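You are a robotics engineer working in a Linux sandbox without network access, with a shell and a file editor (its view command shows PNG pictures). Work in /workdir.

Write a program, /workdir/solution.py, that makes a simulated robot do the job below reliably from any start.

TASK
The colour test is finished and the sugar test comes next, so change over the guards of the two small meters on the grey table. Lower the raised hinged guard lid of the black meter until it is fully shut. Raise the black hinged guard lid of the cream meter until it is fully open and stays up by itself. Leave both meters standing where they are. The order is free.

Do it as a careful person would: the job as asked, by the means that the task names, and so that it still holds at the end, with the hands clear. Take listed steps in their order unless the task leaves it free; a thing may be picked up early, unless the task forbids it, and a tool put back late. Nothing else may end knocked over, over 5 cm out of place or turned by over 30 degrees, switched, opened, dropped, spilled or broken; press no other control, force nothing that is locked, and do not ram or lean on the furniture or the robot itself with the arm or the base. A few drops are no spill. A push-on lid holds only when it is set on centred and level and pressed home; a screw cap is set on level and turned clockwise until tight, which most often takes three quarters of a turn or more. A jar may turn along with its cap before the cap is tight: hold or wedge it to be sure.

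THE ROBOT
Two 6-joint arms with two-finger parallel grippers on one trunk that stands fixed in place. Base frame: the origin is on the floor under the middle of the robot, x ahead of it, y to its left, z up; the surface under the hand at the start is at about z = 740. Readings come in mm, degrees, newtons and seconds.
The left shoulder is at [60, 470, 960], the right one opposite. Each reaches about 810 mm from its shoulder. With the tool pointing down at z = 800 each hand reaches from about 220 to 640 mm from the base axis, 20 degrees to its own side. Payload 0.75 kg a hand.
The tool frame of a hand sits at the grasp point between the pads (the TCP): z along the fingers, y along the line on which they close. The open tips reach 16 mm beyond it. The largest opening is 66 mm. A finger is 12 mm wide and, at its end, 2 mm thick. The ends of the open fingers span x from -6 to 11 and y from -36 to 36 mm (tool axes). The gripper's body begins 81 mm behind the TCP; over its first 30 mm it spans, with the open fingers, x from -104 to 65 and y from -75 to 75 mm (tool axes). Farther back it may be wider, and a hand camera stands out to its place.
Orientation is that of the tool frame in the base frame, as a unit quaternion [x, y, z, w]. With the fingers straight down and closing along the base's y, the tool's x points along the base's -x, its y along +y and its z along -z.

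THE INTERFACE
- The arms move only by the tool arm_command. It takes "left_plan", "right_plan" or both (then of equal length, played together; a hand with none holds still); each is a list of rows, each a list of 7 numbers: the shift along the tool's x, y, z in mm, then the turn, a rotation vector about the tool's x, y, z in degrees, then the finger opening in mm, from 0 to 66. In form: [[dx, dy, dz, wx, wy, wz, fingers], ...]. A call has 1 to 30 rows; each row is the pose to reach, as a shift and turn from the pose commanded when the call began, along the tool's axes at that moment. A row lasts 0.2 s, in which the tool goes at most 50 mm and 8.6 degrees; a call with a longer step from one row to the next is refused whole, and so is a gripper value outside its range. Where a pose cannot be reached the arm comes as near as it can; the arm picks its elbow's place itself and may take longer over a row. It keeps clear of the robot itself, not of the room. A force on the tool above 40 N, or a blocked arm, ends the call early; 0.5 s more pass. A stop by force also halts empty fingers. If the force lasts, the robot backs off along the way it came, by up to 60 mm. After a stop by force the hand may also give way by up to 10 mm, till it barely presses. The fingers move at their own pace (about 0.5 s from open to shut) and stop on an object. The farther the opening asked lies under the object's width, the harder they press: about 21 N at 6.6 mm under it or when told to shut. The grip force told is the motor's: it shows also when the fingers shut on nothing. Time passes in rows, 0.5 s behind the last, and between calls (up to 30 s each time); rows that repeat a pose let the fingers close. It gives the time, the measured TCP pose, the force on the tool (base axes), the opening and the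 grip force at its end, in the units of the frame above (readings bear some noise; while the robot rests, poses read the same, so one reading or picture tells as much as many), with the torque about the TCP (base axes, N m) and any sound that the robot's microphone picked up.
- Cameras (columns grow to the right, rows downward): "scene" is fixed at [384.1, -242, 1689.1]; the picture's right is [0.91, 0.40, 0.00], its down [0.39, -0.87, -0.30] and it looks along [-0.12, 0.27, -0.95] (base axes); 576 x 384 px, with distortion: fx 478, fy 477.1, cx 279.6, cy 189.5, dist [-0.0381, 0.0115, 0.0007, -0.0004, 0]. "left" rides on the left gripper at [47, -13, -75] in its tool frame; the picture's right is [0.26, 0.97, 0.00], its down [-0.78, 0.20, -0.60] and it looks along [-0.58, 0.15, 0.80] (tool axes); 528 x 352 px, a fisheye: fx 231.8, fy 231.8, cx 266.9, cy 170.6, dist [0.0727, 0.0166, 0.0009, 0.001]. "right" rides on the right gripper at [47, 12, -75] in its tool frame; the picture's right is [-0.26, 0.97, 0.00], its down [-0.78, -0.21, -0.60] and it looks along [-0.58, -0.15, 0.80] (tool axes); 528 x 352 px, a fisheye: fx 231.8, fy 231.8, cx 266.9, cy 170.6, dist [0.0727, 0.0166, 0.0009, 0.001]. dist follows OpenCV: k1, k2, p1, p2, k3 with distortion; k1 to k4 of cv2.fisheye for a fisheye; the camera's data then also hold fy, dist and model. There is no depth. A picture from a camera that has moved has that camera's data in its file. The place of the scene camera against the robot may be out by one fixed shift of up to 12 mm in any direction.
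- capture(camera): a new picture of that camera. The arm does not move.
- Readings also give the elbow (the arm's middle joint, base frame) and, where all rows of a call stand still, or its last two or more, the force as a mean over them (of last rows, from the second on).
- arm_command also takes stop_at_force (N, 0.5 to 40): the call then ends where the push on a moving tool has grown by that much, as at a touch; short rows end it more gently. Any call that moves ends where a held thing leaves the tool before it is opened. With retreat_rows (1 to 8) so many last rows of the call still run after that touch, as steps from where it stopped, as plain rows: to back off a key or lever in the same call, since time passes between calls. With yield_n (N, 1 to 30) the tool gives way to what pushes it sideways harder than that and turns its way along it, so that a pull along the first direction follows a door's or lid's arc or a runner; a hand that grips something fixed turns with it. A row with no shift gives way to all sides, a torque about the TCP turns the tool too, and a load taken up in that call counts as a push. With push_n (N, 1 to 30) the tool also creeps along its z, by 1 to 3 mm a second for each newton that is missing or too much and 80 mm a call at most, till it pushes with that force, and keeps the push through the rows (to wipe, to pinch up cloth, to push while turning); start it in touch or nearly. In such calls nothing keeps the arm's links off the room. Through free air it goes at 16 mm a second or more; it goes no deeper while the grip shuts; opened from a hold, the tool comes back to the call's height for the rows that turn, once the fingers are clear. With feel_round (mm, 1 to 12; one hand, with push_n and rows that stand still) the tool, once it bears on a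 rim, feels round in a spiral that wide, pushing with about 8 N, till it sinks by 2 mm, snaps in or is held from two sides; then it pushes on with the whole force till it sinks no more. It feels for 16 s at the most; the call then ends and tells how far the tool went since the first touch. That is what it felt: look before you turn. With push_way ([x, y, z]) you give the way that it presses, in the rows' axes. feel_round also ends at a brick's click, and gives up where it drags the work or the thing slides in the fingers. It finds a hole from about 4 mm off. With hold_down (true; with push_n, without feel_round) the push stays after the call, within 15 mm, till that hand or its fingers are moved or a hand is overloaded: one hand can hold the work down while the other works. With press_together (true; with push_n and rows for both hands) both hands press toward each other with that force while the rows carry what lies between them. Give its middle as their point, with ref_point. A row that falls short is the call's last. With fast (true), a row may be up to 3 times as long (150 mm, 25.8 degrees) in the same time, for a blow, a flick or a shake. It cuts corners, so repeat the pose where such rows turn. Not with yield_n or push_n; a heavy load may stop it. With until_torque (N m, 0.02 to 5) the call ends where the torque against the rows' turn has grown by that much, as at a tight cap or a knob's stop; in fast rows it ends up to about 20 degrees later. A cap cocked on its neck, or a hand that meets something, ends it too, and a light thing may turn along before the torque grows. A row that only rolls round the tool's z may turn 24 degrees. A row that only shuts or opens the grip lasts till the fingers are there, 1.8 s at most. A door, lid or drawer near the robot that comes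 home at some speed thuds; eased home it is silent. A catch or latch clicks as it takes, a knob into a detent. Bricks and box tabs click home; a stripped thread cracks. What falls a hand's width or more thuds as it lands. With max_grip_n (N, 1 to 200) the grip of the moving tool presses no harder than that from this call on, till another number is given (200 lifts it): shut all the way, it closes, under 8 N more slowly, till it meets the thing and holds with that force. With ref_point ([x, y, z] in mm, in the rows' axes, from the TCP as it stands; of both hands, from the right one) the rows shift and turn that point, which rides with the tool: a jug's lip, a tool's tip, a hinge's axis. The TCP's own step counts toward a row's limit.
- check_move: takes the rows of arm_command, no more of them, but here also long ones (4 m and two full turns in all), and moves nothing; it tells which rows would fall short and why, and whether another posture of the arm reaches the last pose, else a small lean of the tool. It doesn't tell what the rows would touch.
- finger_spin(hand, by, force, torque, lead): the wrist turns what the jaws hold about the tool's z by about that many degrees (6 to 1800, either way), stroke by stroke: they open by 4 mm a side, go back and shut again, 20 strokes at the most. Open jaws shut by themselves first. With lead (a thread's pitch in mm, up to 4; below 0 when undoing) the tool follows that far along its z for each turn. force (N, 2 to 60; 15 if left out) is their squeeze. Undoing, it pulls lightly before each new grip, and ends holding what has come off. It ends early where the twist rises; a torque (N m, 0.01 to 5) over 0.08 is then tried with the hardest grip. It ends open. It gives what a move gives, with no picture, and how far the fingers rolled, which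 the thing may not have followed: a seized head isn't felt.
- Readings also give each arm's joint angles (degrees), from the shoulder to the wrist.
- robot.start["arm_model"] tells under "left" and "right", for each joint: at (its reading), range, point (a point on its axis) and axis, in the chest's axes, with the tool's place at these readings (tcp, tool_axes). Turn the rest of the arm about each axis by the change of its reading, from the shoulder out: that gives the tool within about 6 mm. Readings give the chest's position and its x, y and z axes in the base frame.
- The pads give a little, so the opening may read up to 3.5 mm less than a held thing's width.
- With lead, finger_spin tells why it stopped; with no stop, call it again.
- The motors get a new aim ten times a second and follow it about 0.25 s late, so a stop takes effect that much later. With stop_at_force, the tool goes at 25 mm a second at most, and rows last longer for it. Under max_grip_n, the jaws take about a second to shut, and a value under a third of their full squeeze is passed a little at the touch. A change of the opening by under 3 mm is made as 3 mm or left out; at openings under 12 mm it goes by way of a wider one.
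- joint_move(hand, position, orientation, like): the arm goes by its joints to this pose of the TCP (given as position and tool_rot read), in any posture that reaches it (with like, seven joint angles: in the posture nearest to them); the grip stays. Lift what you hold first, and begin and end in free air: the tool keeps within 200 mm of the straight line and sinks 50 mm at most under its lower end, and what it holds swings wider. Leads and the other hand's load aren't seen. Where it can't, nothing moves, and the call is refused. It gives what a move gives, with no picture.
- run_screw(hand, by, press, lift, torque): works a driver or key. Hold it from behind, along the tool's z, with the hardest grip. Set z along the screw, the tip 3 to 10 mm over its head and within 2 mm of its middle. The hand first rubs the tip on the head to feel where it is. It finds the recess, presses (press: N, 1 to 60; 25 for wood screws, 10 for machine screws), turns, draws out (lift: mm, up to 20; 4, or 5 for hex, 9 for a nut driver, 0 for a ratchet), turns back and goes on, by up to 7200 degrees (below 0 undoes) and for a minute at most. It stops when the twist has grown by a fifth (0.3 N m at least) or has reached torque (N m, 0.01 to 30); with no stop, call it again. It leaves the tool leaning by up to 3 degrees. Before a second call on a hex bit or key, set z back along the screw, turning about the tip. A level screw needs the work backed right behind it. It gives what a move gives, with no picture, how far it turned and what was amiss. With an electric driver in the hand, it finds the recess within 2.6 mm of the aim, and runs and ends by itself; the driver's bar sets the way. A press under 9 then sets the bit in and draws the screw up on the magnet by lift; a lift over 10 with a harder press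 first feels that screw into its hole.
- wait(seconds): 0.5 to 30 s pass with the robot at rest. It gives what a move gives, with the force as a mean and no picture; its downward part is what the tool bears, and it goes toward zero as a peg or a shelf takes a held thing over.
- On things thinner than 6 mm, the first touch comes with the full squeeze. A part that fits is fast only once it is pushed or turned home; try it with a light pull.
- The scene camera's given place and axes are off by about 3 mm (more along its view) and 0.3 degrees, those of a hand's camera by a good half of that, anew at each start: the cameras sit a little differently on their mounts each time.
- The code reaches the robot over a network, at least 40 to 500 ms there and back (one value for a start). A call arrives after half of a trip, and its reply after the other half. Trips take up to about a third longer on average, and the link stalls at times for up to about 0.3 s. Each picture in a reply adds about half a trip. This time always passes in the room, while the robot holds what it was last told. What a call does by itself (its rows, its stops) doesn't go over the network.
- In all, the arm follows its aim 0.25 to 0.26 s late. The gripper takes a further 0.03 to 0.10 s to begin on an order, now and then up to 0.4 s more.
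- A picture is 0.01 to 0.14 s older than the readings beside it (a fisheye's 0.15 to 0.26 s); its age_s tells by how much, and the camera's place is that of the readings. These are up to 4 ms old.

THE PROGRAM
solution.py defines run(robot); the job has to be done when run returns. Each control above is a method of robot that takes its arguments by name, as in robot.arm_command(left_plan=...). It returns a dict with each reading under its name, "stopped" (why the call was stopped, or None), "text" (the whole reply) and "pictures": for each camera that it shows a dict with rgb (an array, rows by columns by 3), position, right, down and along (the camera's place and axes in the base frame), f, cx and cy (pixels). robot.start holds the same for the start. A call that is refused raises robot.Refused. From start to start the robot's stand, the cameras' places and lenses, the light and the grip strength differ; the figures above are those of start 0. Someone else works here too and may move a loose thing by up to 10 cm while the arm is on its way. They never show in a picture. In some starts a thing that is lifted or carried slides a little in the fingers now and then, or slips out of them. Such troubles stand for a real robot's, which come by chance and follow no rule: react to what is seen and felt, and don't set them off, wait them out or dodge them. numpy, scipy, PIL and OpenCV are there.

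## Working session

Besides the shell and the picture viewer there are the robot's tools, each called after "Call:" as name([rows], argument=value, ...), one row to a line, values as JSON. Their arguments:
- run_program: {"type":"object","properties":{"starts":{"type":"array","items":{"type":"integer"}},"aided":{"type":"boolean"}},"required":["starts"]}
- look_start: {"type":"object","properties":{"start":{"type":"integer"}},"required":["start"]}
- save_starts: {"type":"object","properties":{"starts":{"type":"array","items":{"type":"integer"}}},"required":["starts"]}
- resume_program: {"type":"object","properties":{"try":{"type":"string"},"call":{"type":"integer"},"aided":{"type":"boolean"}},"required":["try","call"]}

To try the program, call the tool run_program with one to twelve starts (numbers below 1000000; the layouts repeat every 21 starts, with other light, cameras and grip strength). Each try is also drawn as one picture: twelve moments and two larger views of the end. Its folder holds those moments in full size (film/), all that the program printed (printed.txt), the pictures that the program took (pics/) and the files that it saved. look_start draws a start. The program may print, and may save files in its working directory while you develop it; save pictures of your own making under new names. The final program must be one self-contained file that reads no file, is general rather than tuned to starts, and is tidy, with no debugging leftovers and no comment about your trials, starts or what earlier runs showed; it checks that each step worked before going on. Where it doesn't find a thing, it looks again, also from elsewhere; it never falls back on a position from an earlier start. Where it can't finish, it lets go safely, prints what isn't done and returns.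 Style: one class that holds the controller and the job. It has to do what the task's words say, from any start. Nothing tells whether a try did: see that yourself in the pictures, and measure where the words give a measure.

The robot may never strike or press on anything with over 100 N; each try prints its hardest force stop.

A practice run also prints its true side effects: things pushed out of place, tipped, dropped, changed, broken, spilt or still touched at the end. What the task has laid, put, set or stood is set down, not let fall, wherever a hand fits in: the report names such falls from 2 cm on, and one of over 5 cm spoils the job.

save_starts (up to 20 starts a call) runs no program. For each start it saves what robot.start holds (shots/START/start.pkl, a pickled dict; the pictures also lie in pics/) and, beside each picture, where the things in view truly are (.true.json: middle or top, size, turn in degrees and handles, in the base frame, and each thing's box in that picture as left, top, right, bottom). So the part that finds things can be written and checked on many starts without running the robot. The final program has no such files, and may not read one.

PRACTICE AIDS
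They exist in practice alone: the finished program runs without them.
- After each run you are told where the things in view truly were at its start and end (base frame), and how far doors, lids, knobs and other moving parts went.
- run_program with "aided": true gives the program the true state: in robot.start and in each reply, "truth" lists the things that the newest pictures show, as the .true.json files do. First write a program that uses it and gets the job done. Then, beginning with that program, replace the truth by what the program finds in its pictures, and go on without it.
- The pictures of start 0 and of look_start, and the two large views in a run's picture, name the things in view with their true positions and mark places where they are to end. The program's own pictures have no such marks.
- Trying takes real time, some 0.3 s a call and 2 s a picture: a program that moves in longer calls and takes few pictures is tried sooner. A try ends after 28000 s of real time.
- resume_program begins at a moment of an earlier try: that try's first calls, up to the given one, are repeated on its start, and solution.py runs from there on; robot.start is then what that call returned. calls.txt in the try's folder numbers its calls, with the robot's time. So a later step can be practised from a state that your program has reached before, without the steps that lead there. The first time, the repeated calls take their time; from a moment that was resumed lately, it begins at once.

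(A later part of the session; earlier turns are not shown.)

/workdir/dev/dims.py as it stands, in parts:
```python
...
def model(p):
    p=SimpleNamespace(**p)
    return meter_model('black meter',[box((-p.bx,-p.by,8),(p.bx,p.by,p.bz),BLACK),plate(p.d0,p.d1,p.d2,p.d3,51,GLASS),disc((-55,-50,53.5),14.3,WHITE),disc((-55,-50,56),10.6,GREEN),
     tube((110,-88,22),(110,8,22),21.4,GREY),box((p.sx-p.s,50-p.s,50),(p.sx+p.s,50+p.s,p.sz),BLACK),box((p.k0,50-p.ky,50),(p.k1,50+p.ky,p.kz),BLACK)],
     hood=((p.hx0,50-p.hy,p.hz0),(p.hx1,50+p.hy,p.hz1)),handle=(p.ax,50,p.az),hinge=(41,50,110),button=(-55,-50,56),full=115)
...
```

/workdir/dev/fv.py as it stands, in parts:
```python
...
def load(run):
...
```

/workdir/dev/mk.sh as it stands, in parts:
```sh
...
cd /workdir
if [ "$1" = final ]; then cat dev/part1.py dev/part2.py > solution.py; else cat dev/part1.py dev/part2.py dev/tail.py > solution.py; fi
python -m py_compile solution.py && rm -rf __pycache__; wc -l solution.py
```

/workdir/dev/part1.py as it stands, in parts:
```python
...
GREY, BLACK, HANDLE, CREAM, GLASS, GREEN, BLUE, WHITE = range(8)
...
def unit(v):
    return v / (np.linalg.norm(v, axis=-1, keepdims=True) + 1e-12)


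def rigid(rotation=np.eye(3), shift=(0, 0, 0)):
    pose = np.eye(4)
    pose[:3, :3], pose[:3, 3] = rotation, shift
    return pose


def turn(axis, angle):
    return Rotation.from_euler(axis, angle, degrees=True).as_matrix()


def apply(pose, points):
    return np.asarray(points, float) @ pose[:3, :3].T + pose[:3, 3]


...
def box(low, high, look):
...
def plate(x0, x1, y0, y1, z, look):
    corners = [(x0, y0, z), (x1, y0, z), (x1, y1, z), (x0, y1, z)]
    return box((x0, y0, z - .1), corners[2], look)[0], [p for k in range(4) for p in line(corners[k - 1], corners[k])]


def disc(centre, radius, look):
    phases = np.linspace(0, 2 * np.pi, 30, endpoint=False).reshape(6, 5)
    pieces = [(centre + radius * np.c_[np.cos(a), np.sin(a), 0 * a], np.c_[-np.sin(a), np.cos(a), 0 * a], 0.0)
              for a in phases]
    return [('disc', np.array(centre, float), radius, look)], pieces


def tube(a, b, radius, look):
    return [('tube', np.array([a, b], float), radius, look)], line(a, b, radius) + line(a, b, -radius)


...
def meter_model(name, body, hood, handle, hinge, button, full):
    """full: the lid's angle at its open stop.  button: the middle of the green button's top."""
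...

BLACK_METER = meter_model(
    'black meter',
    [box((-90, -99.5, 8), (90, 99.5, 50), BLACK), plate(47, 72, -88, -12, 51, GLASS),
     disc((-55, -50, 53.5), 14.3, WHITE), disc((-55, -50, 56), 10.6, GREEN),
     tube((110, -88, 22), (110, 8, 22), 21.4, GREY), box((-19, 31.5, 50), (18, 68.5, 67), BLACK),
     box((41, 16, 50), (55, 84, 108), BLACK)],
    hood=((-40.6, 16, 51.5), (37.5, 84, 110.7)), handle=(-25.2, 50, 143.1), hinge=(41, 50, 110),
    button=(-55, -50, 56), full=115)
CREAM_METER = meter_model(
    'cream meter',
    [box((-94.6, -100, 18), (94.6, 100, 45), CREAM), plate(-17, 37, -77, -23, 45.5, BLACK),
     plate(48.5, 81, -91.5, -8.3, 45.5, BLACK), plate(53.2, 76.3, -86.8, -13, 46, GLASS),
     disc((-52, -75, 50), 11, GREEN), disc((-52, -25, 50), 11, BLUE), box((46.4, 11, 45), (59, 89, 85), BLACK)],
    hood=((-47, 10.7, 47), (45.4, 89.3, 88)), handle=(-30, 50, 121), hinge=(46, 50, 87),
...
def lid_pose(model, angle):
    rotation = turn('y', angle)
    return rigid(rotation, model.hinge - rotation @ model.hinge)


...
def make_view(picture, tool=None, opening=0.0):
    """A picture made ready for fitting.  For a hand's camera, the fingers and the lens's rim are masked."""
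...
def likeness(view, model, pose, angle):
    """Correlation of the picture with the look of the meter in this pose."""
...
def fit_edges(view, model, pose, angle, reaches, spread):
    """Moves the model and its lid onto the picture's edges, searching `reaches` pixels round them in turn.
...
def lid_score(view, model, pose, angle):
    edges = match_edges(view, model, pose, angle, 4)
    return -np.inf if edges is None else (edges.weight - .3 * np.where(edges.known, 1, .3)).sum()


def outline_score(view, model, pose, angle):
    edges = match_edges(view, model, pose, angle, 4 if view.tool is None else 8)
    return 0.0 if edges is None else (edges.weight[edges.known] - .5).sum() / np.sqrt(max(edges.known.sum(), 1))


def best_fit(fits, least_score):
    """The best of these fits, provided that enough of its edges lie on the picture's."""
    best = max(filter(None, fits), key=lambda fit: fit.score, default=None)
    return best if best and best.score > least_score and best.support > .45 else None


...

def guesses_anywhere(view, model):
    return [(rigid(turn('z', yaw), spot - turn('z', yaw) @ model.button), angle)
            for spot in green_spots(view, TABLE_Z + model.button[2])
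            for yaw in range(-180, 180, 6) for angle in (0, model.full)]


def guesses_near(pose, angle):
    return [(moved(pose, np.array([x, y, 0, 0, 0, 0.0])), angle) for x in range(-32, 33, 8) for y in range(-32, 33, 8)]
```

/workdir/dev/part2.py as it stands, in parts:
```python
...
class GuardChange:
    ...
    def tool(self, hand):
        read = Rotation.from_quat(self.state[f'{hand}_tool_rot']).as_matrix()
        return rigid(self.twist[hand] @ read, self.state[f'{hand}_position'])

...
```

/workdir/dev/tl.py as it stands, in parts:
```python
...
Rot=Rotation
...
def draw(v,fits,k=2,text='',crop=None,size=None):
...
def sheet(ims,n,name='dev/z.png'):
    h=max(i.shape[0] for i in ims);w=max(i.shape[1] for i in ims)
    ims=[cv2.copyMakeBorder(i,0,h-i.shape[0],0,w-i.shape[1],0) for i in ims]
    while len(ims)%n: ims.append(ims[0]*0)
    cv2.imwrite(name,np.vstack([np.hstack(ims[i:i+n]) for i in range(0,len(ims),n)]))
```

```bash
cd /workdir; python - <<'E'
s=open('dev/part1.py').read()
old=s[s.index("BLACK_METER = meter_model("):s.index("CREAM_METER = meter_model(")]
s=s.replace(old,'''BLACK_METER = meter_model(
    'black meter',
    [box((-89, -99, 8), (89, 99, 50), BLACK), plate(47.5, 72.7, -88.7, -12, 51, GLASS),
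     disc((-55, -50, 53.5), 14.3, WHITE), disc((-55, -50, 56), 10.6, GREEN),
     tube((110, -88, 22), (110, 8, 22), 21.4, GREY), box((-18, 32.5, 50), (17, 67.5, 67), BLACK),
     box((41, 16, 50), (54, 84, 108.3), BLACK)],
    hood=((-39.8, 15.5, 52), (37.2, 84.5, 110.7)), handle=(-25.6, 50, 143.5), hinge=(41, 50, 110),
    button=(-55, -50, 56), full=115)
''')
old=s[s.index("def best_fit("):s.index("def guesses_anywhere")]
new='''def best_fit(fits):
    return max(filter(None, fits), key=lambda fit: fit.score, default=None)


def likeliest(view, model, guesses, count):
    ranked = sorted(((likeness(view, model, *guess), guess) for guess in guesses), key=lambda pair: -pair[0])[:60]
    ranked.sort(key=lambda pair: -pair[0] - .15 * outline_score(view, model, *pair[1]))
    return [guess for _, guess in ranked[:count]]


def tilted(pose, centre, tilts):
    """The pose tilted about this point by each pair of these angles."""
    rotations = [turn('xy', (x, y)) for x in tilts for y in tilts]
    return [rigid(rotation, centre - rotation @ centre) @ pose for rotation in rotations]


def find_meter(view, model, guesses):
    """The fit that grows from the likeliest of these guesses of pose and lid angle, or None if it is a poor one."""
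    guesses = likeliest(view, model, guesses, 4)
    if view.tool is None:
        reaches, spread = (6, 6, 4, 4, 3, 2, 2), (20, 20, 6, .4, .4, 10, 10)
    else:  # A hand may point several degrees off its reading.
        reaches, spread = (14, 12, 10, 7, 5, 4, 3, 2, 2), (20, 20, 10, 4, 4, 10, 10)
        guesses += likeliest(view, model, [(tilt, angle) for pose, angle in guesses[:3]
                                           for tilt in tilted(pose, apply(pose, (0, 0, 48)), range(-9, 10, 3))], 6)
    fit = best_fit(fit_edges(view, model, *guess, reaches, spread) for guess in guesses)
    for _ in range(2):
        if fit is None:
            return None
        angles = sorted(np.arange(0, model.full + 1, 2.5), key=lambda angle: -lid_score(view, model, fit.pose, angle))
        fit = best_fit([fit] + [fit_edges(view, model, fit.pose, angle, reaches[-6:], spread) for angle in angles[:5]])
    return fit if fit.score > 15 and fit.support > .5 and fit.lid_support > .3 else None


def track_meter(view, model, pose, angle):
    """The fit close to a good guess, for a view in which the fingers hide much of the meter, or None."""
    guesses = [(tilt, angle + change) for tilt in tilted(pose, view.tool[:3, 3], (-2, 0, 2)) for change in (-3, 0, 3)]
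    fit = best_fit(fit_edges(view, model, *guess, (10, 7, 5, 3, 2, 2), (4, 4, 4, 1.5, 1.5, 1.5, 5)) for guess in guesses)
    return fit if fit and fit.score > 4 and fit.support > .48 else None


'''
s=s.replace(old,new).replace("for x in range(-32, 33, 8) for y in range(-32, 33, 8)]","for x in range(-48, 49, 8) for y in range(-48, 49, 8)]")
open('dev/part1.py','w').write(s)
E
cat > dev/pt.py <<'E'
from tl import *
from multiprocessing import Pool
D=pickle.load(open('dev/ref.pkl','rb')); mode=sys.argv[1]; who=sys.argv[2]; rep=int(sys.argv[3])
D=[d for d in D if d['track']==(mode=='T') and d['M'][0] in who]
def job(k):
    d=D[k%len(D)]; rng=np.random.default_rng(k); M=BLACK_METER if d['M'][0]=='b' else CREAM_METER
    v=make_view(d['lens'],d['tool'],d['w']); tcp=d['tool'][:3,3]
    rot,sh,da={'F':(rng.uniform(3,9),rng.uniform(5,22),rng.normal(0,5)),'T':(rng.uniform(.5,2.5),rng.uniform(1,5),rng.normal(0,2)),'X':(rng.uniform(0,6),rng.uniform(45,110),0)}[mode]
    R=Rot.from_rotvec(unit(rng.normal(size=3))*rot,degrees=True).as_matrix()
    p=rigid(R,tcp-R@tcp+unit(rng.normal(size=3)*[1,1,.6 if mode!='X' else .1])*sh)@d['pose']; a=np.clip(d['true']+da,0,M.full); t=time.time()
    f=track_meter(v,M,p,a) if mode=='T' else find_meter(v,M,guesses_near(p,a)); t=time.time()-t
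    if f is None: return (k%len(D),None,t)
    H=lambda P,a:apply(np.linalg.inv(d['tool'])@P@lid_pose(M,a),M.handle)
    return (k%len(D),np.r_[f.angle-d['true'],H(f.pose,f.angle)-H(d['pose'],d['true']),f.score,f.support,f.lid_support,H(f.pose,f.angle)],t)
with Pool(2) as p: R=p.map(job,range(rep*len(D)))
ok=np.array([r[1] for r in R if r[1] is not None]); print(len(R),'found',len(ok),'time %.1f'%np.mean([r[2] for r in R]))
np.set_printoptions(precision=2)
print('mean',ok[:,:4].mean(0),'sd',ok[:,:4].std(0),'min score',ok[:,4:7].min(0))
for k,r,t in R:
    d=D[k]
    if (r is None and mode!='X') or r is not None and (abs(r[0])>2.5 or np.abs(r[1:4]/[2,1,2]).max()>2.5): print(d['run'],d['i'],d['M'][0],d['true'],r)
for a0,a1 in((-1,1),(1,20),(20,100),(100,111),(111,120)):
    e=np.array([r[0] for k,r,t in R if r is not None and a0<=D[k]['true']<a1])
    if len(e): print(a0,a1,len(e),'%.2f +- %.2f  [%.1f %.1f]'%(e.mean(),e.std(),e.min(),e.max()))
E
time python dev/pt.py F b 4; time python dev/pt.py T b 2
```

```text
128 found 127 time 2.5
mean [ 0.23  0.12  0.07 -2.19] sd [0.4  0.34 0.33 1.35] min score [29.51  0.67  0.49]
007_start2 23 b 115.0 None
007_start5 6 b 115.0 [ 0.3  -0.02  0.36 -5.18 36.19  0.71  0.54 -4.33 -1.71 99.03]
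007_start2 13 b 115.0 [  0.45  -0.1    0.77  -5.19  32.24   0.67   0.51 -13.82  -6.49 117.  ]
007_start5 6 b 115.0 [ 0.34 -0.01  0.34 -5.05 36.19  0.71  0.54 -4.31 -1.73 99.16]
-1 1 48 0.38 +- 0.23  [-0.1 1.3]
111 120 79 0.14 +- 0.46  [-1.2 1.0]
94 found 94 time 0.9
mean [ 0.02 -0.03  0.2  -0.68] sd [2.14 0.55 1.15 2.09] min score [5.68 0.51 0.49]
006_start0 16 b 86.5 [ 4.37 -0.29 -0.24  1.54  8.64  0.63  0.65  3.5  -1.37 -5.36]
007_start1 26 b -0.0 [-3.84 -0.54 -0.21  4.02 11.2   0.71  0.74 -0.31  0.75  3.17]
007_start2 30 b 114.9 [ 2.92 -0.4  -0.52  0.21  8.18  0.57  0.68  0.4  -0.78 -6.04]
007_start2 32 b 87.1 [ 3.52 -0.38 -0.47  1.75 10.74  0.62  0.61  2.9  -3.08 -6.4 ]
007_start2 38 b 1.0 [ -4.44  -1.81   0.11   1.43   8.82   0.59   0.49  -4.92 -10.55  27.15]
007_start4 18 b 84.8 [ 2.66 -0.55 -0.43  2.68  8.62  0.58  0.61  0.67 -2.22  0.72]
007_start5 16 b 81.3 [-4.21 -0.12 -0.27  0.02  6.23  0.52  0.55  1.95 -3.42 -7.08]
007_start7 27 b -0.0 [-9.11 -2.37 -7.    7.71  9.45  0.63  0.72 -5.62 -7.28  8.82]
006_start1 20 b 83.6 [ 2.76 -0.34 -0.15  0.84  7.51  0.58  0.66  1.14 -0.55 -4.97]
006_start1 28 b -0.0 [-2.69 -1.24  0.09  2.22 13.18  0.78  0.9  -0.61  4.58  3.17]
007_start2 32 b 87.1 [ 4.   -0.36 -0.46  2.25 10.87  0.62  0.62  2.93 -3.07 -5.91]
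007_start2 36 b 28.8 [-4.6   0.05 -0.02  1.19  8.46  0.61  0.62 -1.25 -2.58  6.37]
007_start2 38 b 1.0 [ 8.2   1.7   7.92 -9.47  9.28  0.61  0.56 -1.41 -2.73 16.26]
007_start5 16 b 81.3 [ 3.6  -0.01 -0.15  1.09  5.68  0.51  0.6   2.06 -3.3  -6.02]
007_start7 17 b 110.1 [ 3.56 -0.48 -0.74  1.34  6.83  0.53  0.52  3.24 -3.22 -8.61]
007_start7 19 b 81.9 [ 3.67 -0.49 -0.23  1.73  7.28  0.55  0.59  2.19 -5.51 -4.48]
-1 1 16 -1.70 +- 2.28  [-9.1 1.7]
1 20 18 0.13 +- 2.45  [-4.4 8.2]
20 100 48 0.30 +- 1.79  [-4.6 4.4]
100 111 2 2.43 +- 1.13  [1.3 3.6]
111 120 10 0.71 +- 1.17  [-1.2 2.9]
real	2m38.961s
user	5m13.427s
sys	0m0.510s

real	0m44.920s
user	1m27.677s
sys	0m0.492s
```

```bash
cd /workdir; sed -n 33,50p runs/007_start2/debug.txt | cut -c1-170; python - <<'E'
import sys; sys.path.insert(0,'dev')
from tl import *
D=[d for d in pickle.load(open('dev/ref.pkl','rb')) if d['M'][0]=='b' and d['track']]
for run in sorted({d['run'] for d in D}):
    print(run,' '.join('%.0f:%s'%(d['true'],apply(np.linalg.inv(d['tool'])@d['pose']@lid_pose(BLACK_METER,d['true']),BLACK_METER.handle)[1:]) for d in D if d['run']==run))
ims=[]
for d in [d for d in D if d['run']=='007_start2'][2:]+[d for d in D if d['run']=='007_start7'][4:]:
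    v=make_view(d['lens'],d['tool'],d['w']); v.free[:]=1
    ims.append(draw(v,[],2.5,'%s %d true %s'%(d['run'],d['i'],d['true']),crop=(260,160,200)))
sheet(ims,3)
E
```

```text
 28  68.0 r go<take_handle 8 to [ 474.8 -146.2  886.5] err [ 1.3 -0.9 -0.6 -0.1 -0.5 -0.1] F 9 w 28.2 0.0 J [ 27  42   0  65  30  80 120]
 29  69.8 r grip<take_handle 3 to [ 476.1 -147.1  885.9] err [-0.9  0.7 -2.3 -0.1  0.4  0.1] F 8 w 13.1 0.0 J [ 27  42   0  65  31  80 120]
 30   FIT track black meter sc 4 su 0.47/0.29 doubt 1.28 0.2s
      SEE handle_offset<swing a 116.4 pos [ 373.3 -197.3  729.2] twist [ 6.7 -1.9  3.2] bar [-1.1 -1.7 -0. ] TRUE a 114.9 at [401.0, -200.0] yaw 0
 31  73.5 r swing 11 to [ 448.8 -148.3  907.1] err [ 0.9 -0.2 -4.4 -0.1  0.5  0.1] F 24 w 13.1 0.2 J [ 30  32   0  77  26  72 119]
 32   FIT track black meter NONE 0.1s
 33  77.2 r swing 11 to [ 414.8 -148.1  914.9] err [-1.2  0.3  0.6 -0.3 -0.4 -0.2] F 22 w 13.1 0.1 J [ 35  22   0  90  19  61 122]
 34   FIT track black meter NONE 0.1s
 35  80.8 r swing 11 to [ 381.1 -148.   906.5] err [-1.   0.6  2.5  0.  -0.7  0.3] F 19 w 13.1 0.1 J [ 41  15   0 102  11  49 127]
 36   FIT track black meter NONE 0.1s
 37  84.5 r swing 11 to [ 356.1 -148.   885.5] err [-0.1  0.7  3.2  0.3 -0.6 -0.2] F 18 w 13.1 0.7 J [ 48  12   0 111   0  38 138]
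 38   FIT track black meter NONE 0.2s
 39  89.8 r swing 19 to [ 347.5 -147.9  871. ] err [ 5.3  1.   7.6  1.  -1.3 -0.5] F 11 w 13.8 2.7 J [ 50  12   0 114  -7  33 144]
 40   FIT track black meter NONE 0.1s
 41  92.0 r grip<let_go 3 to [ 352.8 -146.9  878.6] err [-3.8  1.3 -3.6 -0.5  0.1  0.4] F 6 w 23.0 1.0 J [ 50  12   0 114  -7  33 145]
 42  93.5 r go<let_go 2 to [ 346.7 -148.4  882.1] err [-0.8 -0.5 -3.8 -0.2  0.3  0.3] F 21 w 23.0 2.0 J [ 50  11   0 115  -6  34 144]
 43  95.3 r go<let_go 4 to [ 343.1 -152.6  892.8] err [-2.7 -1.3 -0.9 -0.6  0.2  0. ] F 16 w 23.0 0.2 J [ 50   9   0 115  -7  36 145]
 44  97.2 r go<let_go 4 to [ 337.3 -159.5  910.6] err [-3.1 -1.9 -1.5 -0.6  0.4  0.1] F 14 w 22.7 0.0 J [ 50   6   0 116  -7  39 144]
006_start0 86:[-1.1 -6.9] 60:[-0.5  2. ] 32:[-1.1  5.4] 9:[-1.4  2.5] -0:[0.1 0.3]
006_start1 84:[-0.4 -5.8] 56:[-0.8 -0.4] 28:[-0.4  3.9] 4:[0.4 4.5] -0:[4.5 0.9]
007_start1 114:[ 0.1 -3.4] 87:[-0.3 -4.9] 60:[-0.   1.4] 32:[-0.1  5.6] 14:[-1.4  0.9] -0:[ 1.  -0.9]
007_start2 115:[-0.3 -6.2] 87:[-2.6 -8.2] 57:[-2.9 -0.8] 29:[-2.6  5.2] 1:[-10.7  25.7] -0:[2.9 0.1]
007_start3 115:[-1.2 -5.5] 87:[-1.4 -2.6] 60:[-0.9  3.8] 32:[-0.8  3.8] 8:[-1.5  2.4] -0:[3.  2.3]
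007_start4 112:[-1.3 -3.7] 85:[-1.8 -2. ] 57:[-2.1  5.1] 29:[-2.3  6.7] 8:[-3.   6.2] 1:[-3.4  2.4] -0:[ 1.9 -0.2]
007_start5 112:[ -0.6 -10.5] 81:[-3.2 -7.1] 55:[-3.5 -0.7] 26:[-3.4  4.3] 7:[-3.2  3.3] -0:[ 1.5 -1.8]
007_start7 110:[ -2.5 -10. ] 82:[-5.3 -6.2] 54:[-4.7  3.3] 27:[-4.6  6.7] 7:[-4.2  7.3] -0:[-0.3  1.1]
```

View /workdir/dev/z.png

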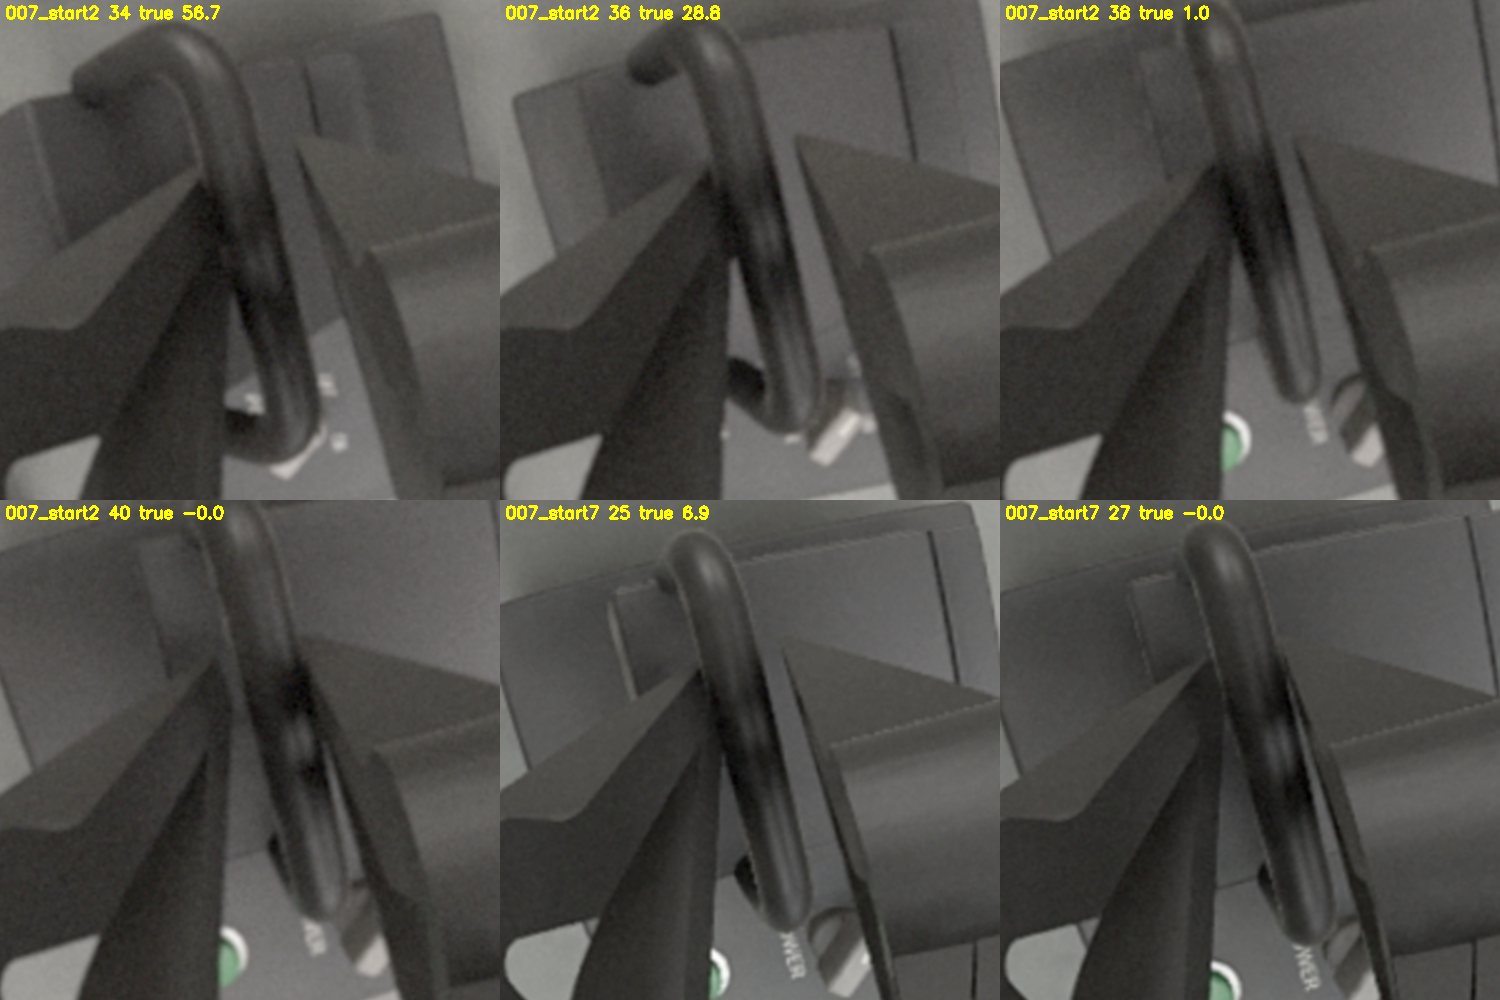

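```bash
cd /workdir; ls; ls dev; cat dev/mk.sh; cat dev/part1.py
```

```text
dev
pics
runs
shots
solution.py
start0
ba.py
base.py
bp.py
c.txt
dims.py
fing.py
fv.py
fv2.py
ik.py
ik2.py
jl.py
lag.py
lag2.py
left.png
m1.png
m2.png
mk.sh
mont.py
part1.py
part2.py
pt.py
r.txt
ref.pkl
ref.py
right.png
rv.py
st.py
summ.py
t1.py
t2.py
t3.py
t4.py
tail.py
tl.py
tools.py
tw.py
vis.py
vis0.py
z.png
#!/bin/bash
cd /workdir
if [ "$1" = final ]; then cat dev/part1.py dev/part2.py > solution.py; else cat dev/part1.py dev/part2.py dev/tail.py > solution.py; fi
python -m py_compile solution.py && rm -rf __pycache__; wc -l solution.py
"""Shuts the guard lid of the black meter and opens that of the cream meter.

Each meter is found by fitting a model of its edges to a picture, first from the scene camera and then
from the hand that will work on it.  The fingers close loosely round the lid's bow handle, like a fork,
so that they lead the lid round its hinge without dragging the meter.  A last look measures the lid.
Lengths are in mm and angles in degrees; a pose is a 4 x 4 matrix.
"""
from types import SimpleNamespace

import cv2
import numpy as np
from scipy.spatial.transform import Rotation

TABLE_Z = 740.0

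# Materials, and how they look beside the grey table: log brightness, yellowness, greenness.
GREY, BLACK, HANDLE, CREAM, GLASS, GREEN, BLUE, WHITE = range(8)
LOOKS = np.array([(0, 0, 0), (-.7, 0, 0), (-1.05, 0, 0), (.35, .5, .1), (.45, .1, .25), (-.1, .3, 1.0),
                  (-.3, -1.5, 0), (.5, 0, 0)])

# Corners of a finger's wedge and of its root in the tool frame; y counts outward from the pad.
FINGER = [[(10, -1, 19), (10, 3, 19), (-8, -1, 19), (-8, 3, 19), (23, 2, -38), (23, 24, -38), (-26, 3, -60)],
          [(23, 2, -38), (23, 24, -38), (30, 3, -50), (30, 27, -50), (30, 3, -60), (30, 29, -60),
           (23, 3, -74), (23, 45, -74), (-26, 3, -60), (-26, 45, -60)]]


# ---------------------------------------------------------------- geometry

def unit(v):
    return v / (np.linalg.norm(v, axis=-1, keepdims=True) + 1e-12)


def rigid(rotation=np.eye(3), shift=(0, 0, 0)):
    pose = np.eye(4)
    pose[:3, :3], pose[:3, 3] = rotation, shift
    return pose


def turn(axis, angle):
    return Rotation.from_euler(axis, angle, degrees=True).as_matrix()


def apply(pose, points):
    return np.asarray(points, float) @ pose[:3, :3].T + pose[:3, 3]


def moved(pose, step):
    """The pose after a shift and a turn about its own origin, both given in the outer frame."""
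    return rigid(Rotation.from_rotvec(step[3:6], degrees=True).as_matrix() @ pose[:3, :3], pose[:3, 3] + step[:3])


def step_between(a, b):
    """The step that `moved` needs to get from pose a to pose b."""
    return np.r_[b[:3, 3] - a[:3, 3], Rotation.from_matrix(b[:3, :3] @ a[:3, :3].T).as_rotvec(degrees=True)]


def yaw_of(pose):
    return np.degrees(np.arctan2(pose[1, 0] - pose[0, 1], pose[0, 0] + pose[1, 1]))


# ---------------------------------------------------------------- models of the meters
# A meter's frame lies on the table under the middle of its body: x to its back, y along the hinge, z up.
# A part is a pair: solids, which hide things and give them their look, and short pieces of edge.

def line(a, b, radius=0.0):
    a, b = np.array(a, float), np.array(b, float)
    count = max(1, round(np.linalg.norm(b - a) / 18))
    points = np.linspace(a, b, 5 * count + 2)[1:-1].reshape(count, 5, 3)
    return [(piece, np.tile(unit(b - a), (5, 1)), radius) for piece in points]


def box(low, high, look):
    corners = np.array([low, high], float)
    pieces = []
    for axis in range(3):
        for sides in np.ndindex(2, 2):
            pieces += line(*(corners[np.insert(sides, axis, end), range(3)] for end in (0, 1)))
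    return [('box', corners, 0, look)], pieces


def plate(x0, x1, y0, y1, z, look):
    corners = [(x0, y0, z), (x1, y0, z), (x1, y1, z), (x0, y1, z)]
    return box((x0, y0, z - .1), corners[2], look)[0], [p for k in range(4) for p in line(corners[k - 1], corners[k])]


def disc(centre, radius, look):
    phases = np.linspace(0, 2 * np.pi, 30, endpoint=False).reshape(6, 5)
    pieces = [(centre + radius * np.c_[np.cos(a), np.sin(a), 0 * a], np.c_[-np.sin(a), np.cos(a), 0 * a], 0.0)
              for a in phases]
    return [('disc', np.array(centre, float), radius, look)], pieces


def tube(a, b, radius, look):
    return [('tube', np.array([a, b], float), radius, look)], line(a, b, radius) + line(a, b, -radius)


def guard(low, high, handle):
    """The parts of a shut lid: a hood that is open below and behind, and its bow handle."""
    (x0, y0, z0), (x1, y1, z1), (x, y, z) = low, high, handle
    walls = [((x0, y0, z1 - 3), high), (low, (x0 + 3, y1, z1)), (low, (x1, y0 + 3, z1)), ((x0, y1 - 3, z0), high)]
    solids = [box(*wall, BLACK)[0][0] for wall in walls]
    pieces = [p for p in box(low, high, BLACK)[1] if not np.allclose(p[0][:, ::2], (x1, z0))]
    half = [(-34.5, z1), (-34.5, z - 10), (-31.6, z - 2.9), (-24.5, z)]
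    bow = [(x, y + side, height) for side, height in half + [(-side, height) for side, height in half[::-1]]]
    return [(solids, pieces)] + [tube(a, b, 4.8, HANDLE) for a, b in zip(bow, bow[1:])]


def meter_model(name, body, hood, handle, hinge, button, full):
    """full: the lid's angle at its open stop.  button: the middle of the green button's top."""
    parts = [(part, False) for part in body] + [(part, True) for part in guard(*hood, handle)]
    pieces = [(*piece, on_lid) for part, on_lid in parts for piece in part[1]]
    points, tangents, radii, on_lid = map(np.array, zip(*pieces))
    return SimpleNamespace(name=name, hood=np.array(hood), handle=np.array(handle, float), hinge=np.array(hinge, float),
                           button=np.array(button, float), full=full, points=points, tangents=tangents, radii=radii,
                           on_lid=on_lid, solids=[(*solid, lid) for part, lid in parts for solid in part[0]])


BLACK_METER = meter_model(
    'black meter',
    [box((-89, -99, 8), (89, 99, 50), BLACK), plate(47.5, 72.7, -88.7, -12, 51, GLASS),
     disc((-55, -50, 53.5), 14.3, WHITE), disc((-55, -50, 56), 10.6, GREEN),
     tube((110, -88, 22), (110, 8, 22), 21.4, GREY), box((-18, 32.5, 50), (17, 67.5, 67), BLACK),
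     box((41, 16, 50), (54, 84, 108.3), BLACK)],
    hood=((-39.8, 15.5, 52), (37.2, 84.5, 110.7)), handle=(-25.6, 50, 143.5), hinge=(41, 50, 110),
    button=(-55, -50, 56), full=115)
CREAM_METER = meter_model(
    'cream meter',
    [box((-94.6, -100, 18), (94.6, 100, 45), CREAM), plate(-17, 37, -77, -23, 45.5, BLACK),
     plate(48.5, 81, -91.5, -8.3, 45.5, BLACK), plate(53.2, 76.3, -86.8, -13, 46, GLASS),
     disc((-52, -75, 50), 11, GREEN), disc((-52, -25, 50), 11, BLUE), box((46.4, 11, 45), (59, 89, 85), BLACK)],
    hood=((-47, 10.7, 47), (45.4, 89.3, 88)), handle=(-30, 50, 121), hinge=(46, 50, 87),
    button=(-52, -75, 50), full=110)


def lid_pose(model, angle):
    rotation = turn('y', angle)
    return rigid(rotation, model.hinge - rotation @ model.hinge)


def trace(model, angle, eye, points):
    """Distance and material of the first thing met on the way from the eye through each point."""
    depth, looks = np.full(len(points), np.inf), np.full(len(points), GREY)
    back = np.linalg.inv(lid_pose(model, angle))
    rays = unit(points - eye)
    frames = {False: (eye, rays + 1e-9), True: (apply(back, eye), rays @ back[:3, :3].T + 1e-9)}
    for kind, place, radius, look, on_lid in model.solids:
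        origin, ways = frames[on_lid]
        if kind == 'box':
            near, far = (place[:, :, None] - origin[:, None]) / ways.T
            t = np.minimum(near, far).max(0)
            hit = t <= np.maximum(near, far).min(0)
        elif kind == 'disc':
            t = (place[2] - origin[2]) / ways[:, 2]
            hit = np.linalg.norm(origin + t[:, None] * ways - place, axis=1) < radius
        else:
            length = np.linalg.norm(place[1] - place[0])
            axis, offset = (place[1] - place[0]) / length, place[0] - origin
            across, beside = ways - np.outer(ways @ axis, axis), offset - axis * (offset @ axis)
            t = across @ beside / ((across ** 2).sum(1) + 1e-9)
            along = (t[:, None] * ways - offset) @ axis
            hit = (np.linalg.norm(t[:, None] * across - beside, axis=1) < radius) & (along > 0) & (along < length)
        hit &= (t > 0) & (t < depth)
        depth[hit], looks[hit] = t[hit], look
    return depth, looks


# ---------------------------------------------------------------- pictures

def make_view(picture, tool=None, opening=0.0):
    """A picture made ready for fitting.  For a hand's camera, the fingers and the lens's rim are masked."""
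    u, _, vt = np.linalg.svd(np.c_[picture['right'], picture['down'], picture['along']])
    red, green, blue = cv2.split(cv2.GaussianBlur(np.log(picture['rgb'].astype(np.float32) + 12), (0, 0), .7))
    colour = cv2.GaussianBlur(3 * np.dstack([(red + green) / 2 - blue, green - (red + blue) / 2]), (0, 0), .8)
    looks = np.dstack([(red + green + blue) / 3, colour])
    free = np.pad(np.ones(np.subtract(red.shape, 4), np.float32), 2)
    view = SimpleNamespace(lens=picture, axes=u @ vt, eye=np.array(picture['position'], float), tool=tool,
                           looks=looks, blurred=cv2.GaussianBlur(looks, (0, 0), 2), free=free)
    if tool is not None:
        rows, columns = np.indices(free.shape)
        free[np.hypot(columns - picture['cx'], rows - picture['cy']) > 1.13 * picture['f']] = 0
        for side in (-1, 1):
            for block in FINGER:
                corners = apply(tool, np.add(block, (0, opening / 2, 0)) * (1, side, 1))
                pixels = project(view, (corners[:, None] + corners).reshape(-1, 3) / 2)
                cv2.fillConvexPoly(free, cv2.convexHull(np.round(pixels).astype(np.int32)), 0)
        view.free = cv2.erode(free, np.ones((3, 3), np.uint8))
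    return view


def project(view, points):
    lens, d = view.lens, view.lens['dist']
    x, y, z = np.moveaxis((points - view.eye) @ view.axes, -1, 0)
    if lens['model'] == 'fisheye':
        radius = np.hypot(x, y) + 1e-9
        theta = np.arctan2(radius, z)
        gain = theta * np.polyval([*d[3::-1], 1], theta ** 2) / radius
        u, v = x * gain, y * gain
    else:
        x, y = x / z, y / z
        square = x * x + y * y
        gain = np.polyval([d[4], d[1], d[0], 1], square)
        u = x * gain + 2 * d[2] * x * y + d[3] * (square + 2 * x * x)
        v = y * gain + 2 * d[3] * x * y + d[2] * (square + 2 * y * y)
    return np.stack([lens['f'] * u + lens['cx'], lens['fy'] * v + lens['cy']], -1)


def sample(image, pixels):
    grid = np.clip(pixels, -9, 9999).reshape(len(pixels), -1, 2).astype(np.float32)
    return cv2.remap(image, grid, None, cv2.INTER_LINEAR).reshape(pixels.shape[:-1] + image.shape[2:])


def green_spots(view, height):
    """Where the picture's greenest spots would lie if they were at this height."""
    local = view.blurred - cv2.GaussianBlur(view.blurred, (0, 0), 12)
    green = (local[..., 2] - .5 * np.maximum(local[..., 1], 0)) * view.free
    rows, columns = np.nonzero((green == cv2.dilate(green, np.ones((15, 15), np.uint8))) & (green > .12))
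    if not len(rows):
        return []
    pixels = np.c_[columns, rows][np.argsort(-green[rows, columns])[:6]].astype(float)
    lens = view.lens
    matrix = np.array([(lens['f'], 0, lens['cx']), (0, lens['fy'], lens['cy']), (0, 0, 1)])
    undistort = cv2.fisheye.undistortPoints if lens['model'] == 'fisheye' else cv2.undistortPoints
    flat = undistort(pixels[:, None], matrix, np.array(lens['dist'], float))[:, 0]
    rays = unit(np.c_[flat, np.ones(len(flat))] @ view.axes.T)
    return [view.eye + ray * (height - view.eye[2]) / ray[2] for ray in rays if ray[2] < -.3]


def likeness(view, model, pose, angle):
    """Correlation of the picture with the look of the meter in this pose."""
    probes = np.mgrid[-126:140:9, -126:130:9, 48:49].reshape(3, -1).T.astype(float)
    pixels = project(view, apply(pose, probes))
    free = sample(view.free, pixels) > .99
    if free.sum() < 100:
        return 0.0
    seen = sample(view.blurred, pixels[free])
    due = LOOKS[trace(model, angle, apply(np.linalg.inv(pose), view.eye), probes[free])[1]]
    return float(unit((seen - seen.mean(0)).ravel()) @ unit((due - due.mean(0)).ravel()) * free.mean() ** .25)


def match_edges(view, model, pose, angle, reach):
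    """For each visible piece of edge: by how many pixels the picture's edge misses it, and how clear that is."""
    eye, lid, on_lid = apply(np.linalg.inv(pose), view.eye), lid_pose(model, angle), model.on_lid[:, None, None]
    points = np.where(on_lid, apply(lid, model.points), model.points)
    across = unit(np.cross(np.where(on_lid, model.tangents @ lid[:3, :3].T, model.tangents), points - eye))
    points = points + across * model.radii[:, None, None]
    distance = np.linalg.norm(points - eye, axis=-1)
    aside = across * distance[..., None] / view.lens['f']
    depth, looks = (v.reshape(2, -1, 5) for v in
                    trace(model, angle, eye, np.stack([points + aside, points - aside]).reshape(-1, 3)))
    pixels = project(view, apply(pose, points))
    visible = (depth.max(0) > distance - 4) & (sample(view.free, pixels) > .99)
    keep = (visible.sum(1) >= 4) & (np.linalg.norm(pixels[:, -1] - pixels[:, 0], axis=1) > 2)
    if keep.sum() < 10:
        return None
    points, pixels = points[keep], pixels[keep]
    normals = unit(np.gradient(pixels, axis=1)[..., ::-1] * (1, -1))
    normals *= np.sign(((project(view, apply(pose, points + aside[keep])) - pixels) * normals).sum(-1))[..., None]

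    # Between two materials the way the look changes is known; along a crease any change of brightness counts.
    change = (LOOKS[looks[0, keep]] - LOOKS[looks[1, keep]]).mean(1)
    known = np.linalg.norm(change, axis=1) > .3
    offsets = np.arange(-reach - 1.5, reach + 1.6, .5)
    comb = pixels[:, :, None] + normals[:, :, None] * offsets[:, None]
    profile, free = sample(view.looks, comb).mean(1), sample(view.free, comb).min(1) > .99
    slope = profile[:, 4:] - profile[:, :-4]
    response = np.where(known[:, None], np.einsum('ijk,ik->ij', slope, unit(change)), np.abs(slope[..., 0]))
    response = np.maximum(response, 0) * (free[:, 4:] & free[:, :-4])
    before, here, after, offsets = response[:, :-2], response[:, 1:-1], response[:, 2:], offsets[3:-3]
    clear = here ** 2 / (here ** 2 + np.where(known, .12, .07)[:, None] ** 2) * ((here >= before) & (here > after))
    best = np.arange(len(clear)), np.argmax(clear * np.exp(-.5 * (offsets / reach) ** 2), axis=1)
    bend = np.minimum(before[best] - 2 * here[best] + after[best], -1e-6)
    miss = offsets[best[1]] + np.clip(.25 * (before[best] - after[best]) / bend, -.25, .25)
    return SimpleNamespace(points=points, pixels=pixels, normals=normals, miss=miss, known=known,
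                           weight=clear[best] * np.where(known, 1, .5), on_lid=model.on_lid[keep])


def fit_edges(view, model, pose, angle, reaches, spread):
    """Moves the model and its lid onto the picture's edges, searching `reaches` pixels round them in turn.

    spread: how far the guess may be out in its shift, its turn and its lid angle.
    """
    prior, total = np.diag(np.power(spread, -2.0)), np.zeros(7)
    for reach in reaches:
        edges = match_edges(view, model, pose, angle, reach)
        if edges is None:
            return None
        slopes = []
        for step in .05 * np.eye(7):
            points = np.where(edges.on_lid[:, None, None], apply(lid_pose(model, step[6]), edges.points), edges.points)
            shift = project(view, apply(moved(pose, step), points)) - edges.pixels
            slopes.append((shift * edges.normals).sum(-1).mean(1) / .05)
        slopes, step = np.array(slopes), np.zeros(7)
        for scale in reach * np.array([1, .6, .4, .3, .3]):
            weight = edges.weight / (1 + ((edges.miss - step @ slopes) / scale) ** 2) ** 2 / max(1, reach / 3) ** 2
            information = slopes * weight @ slopes.T + prior
            step = np.linalg.solve(information, slopes @ (weight * edges.miss) - prior @ total)
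        pose, angle, total = moved(pose, step), angle + step[6], total + step
    edges = match_edges(view, model, pose, angle, 2)
    if edges is None or not edges.on_lid.any():
        return None
    met = edges.weight * np.exp(-.5 * edges.miss ** 2)
    due = np.where(edges.known, 1, .3)
    return SimpleNamespace(pose=pose, angle=angle, score=met.sum() - .3 * due.sum(), support=met.sum() / due.sum(),
                           lid_support=met[edges.on_lid].sum() / due[edges.on_lid].sum(),
                           angle_doubt=np.linalg.inv(information)[6, 6] ** .5)


def lid_score(view, model, pose, angle):
    edges = match_edges(view, model, pose, angle, 4)
    return -np.inf if edges is None else (edges.weight - .3 * np.where(edges.known, 1, .3)).sum()


def outline_score(view, model, pose, angle):
    edges = match_edges(view, model, pose, angle, 4 if view.tool is None else 8)
    return 0.0 if edges is None else (edges.weight[edges.known] - .5).sum() / np.sqrt(max(edges.known.sum(), 1))


def best_fit(fits):
    return max(filter(None, fits), key=lambda fit: fit.score, default=None)


def likeliest(view, model, guesses, count):
    ranked = sorted(((likeness(view, model, *guess), guess) for guess in guesses), key=lambda pair: -pair[0])[:60]
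    ranked.sort(key=lambda pair: -pair[0] - .15 * outline_score(view, model, *pair[1]))
    return [guess for _, guess in ranked[:count]]


def tilted(pose, centre, tilts):
    """The pose tilted about this point by each pair of these angles."""
    rotations = [turn('xy', (x, y)) for x in tilts for y in tilts]
    return [rigid(rotation, centre - rotation @ centre) @ pose for rotation in rotations]


def find_meter(view, model, guesses):
    """The fit that grows from the likeliest of these guesses of pose and lid angle, or None if it is a poor one."""
    guesses = likeliest(view, model, guesses, 4)
    if view.tool is None:
        reaches, spread = (6, 6, 4, 4, 3, 2, 2), (20, 20, 6, .4, .4, 10, 10)
    else:  # A hand may point several degrees off its reading.
        reaches, spread = (14, 12, 10, 7, 5, 4, 3, 2, 2), (20, 20, 10, 4, 4, 10, 10)
        guesses += likeliest(view, model, [(tilt, angle) for pose, angle in guesses[:3]
                                           for tilt in tilted(pose, apply(pose, (0, 0, 48)), range(-9, 10, 3))], 6)
    fit = best_fit(fit_edges(view, model, *guess, reaches, spread) for guess in guesses)
    for _ in range(2):
        if fit is None:
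            return None
        angles = sorted(np.arange(0, model.full + 1, 2.5), key=lambda angle: -lid_score(view, model, fit.pose, angle))
        fit = best_fit([fit] + [fit_edges(view, model, fit.pose, angle, reaches[-6:], spread) for angle in angles[:5]])
    return fit if fit.score > 15 and fit.support > .5 and fit.lid_support > .3 else None


def track_meter(view, model, pose, angle):
    """The fit close to a good guess, for a view in which the fingers hide much of the meter, or None."""
    guesses = [(tilt, angle + change) for tilt in tilted(pose, view.tool[:3, 3], (-2, 0, 2)) for change in (-3, 0, 3)]
    fit = best_fit(fit_edges(view, model, *guess, (10, 7, 5, 3, 2, 2), (4, 4, 4, 1.5, 1.5, 1.5, 5)) for guess in guesses)
    return fit if fit and fit.score > 4 and fit.support > .48 else None


def guesses_anywhere(view, model):
    return [(rigid(turn('z', yaw), spot - turn('z', yaw) @ model.button), angle)
            for spot in green_spots(view, TABLE_Z + model.button[2])
            for yaw in range(-180, 180, 6) for angle in (0, model.full)]


def guesses_near(pose, angle):
    return [(moved(pose, np.array([x, y, 0, 0, 0, 0.0])), angle) for x in range(-48, 49, 8) for y in range(-48, 49, 8)]
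```

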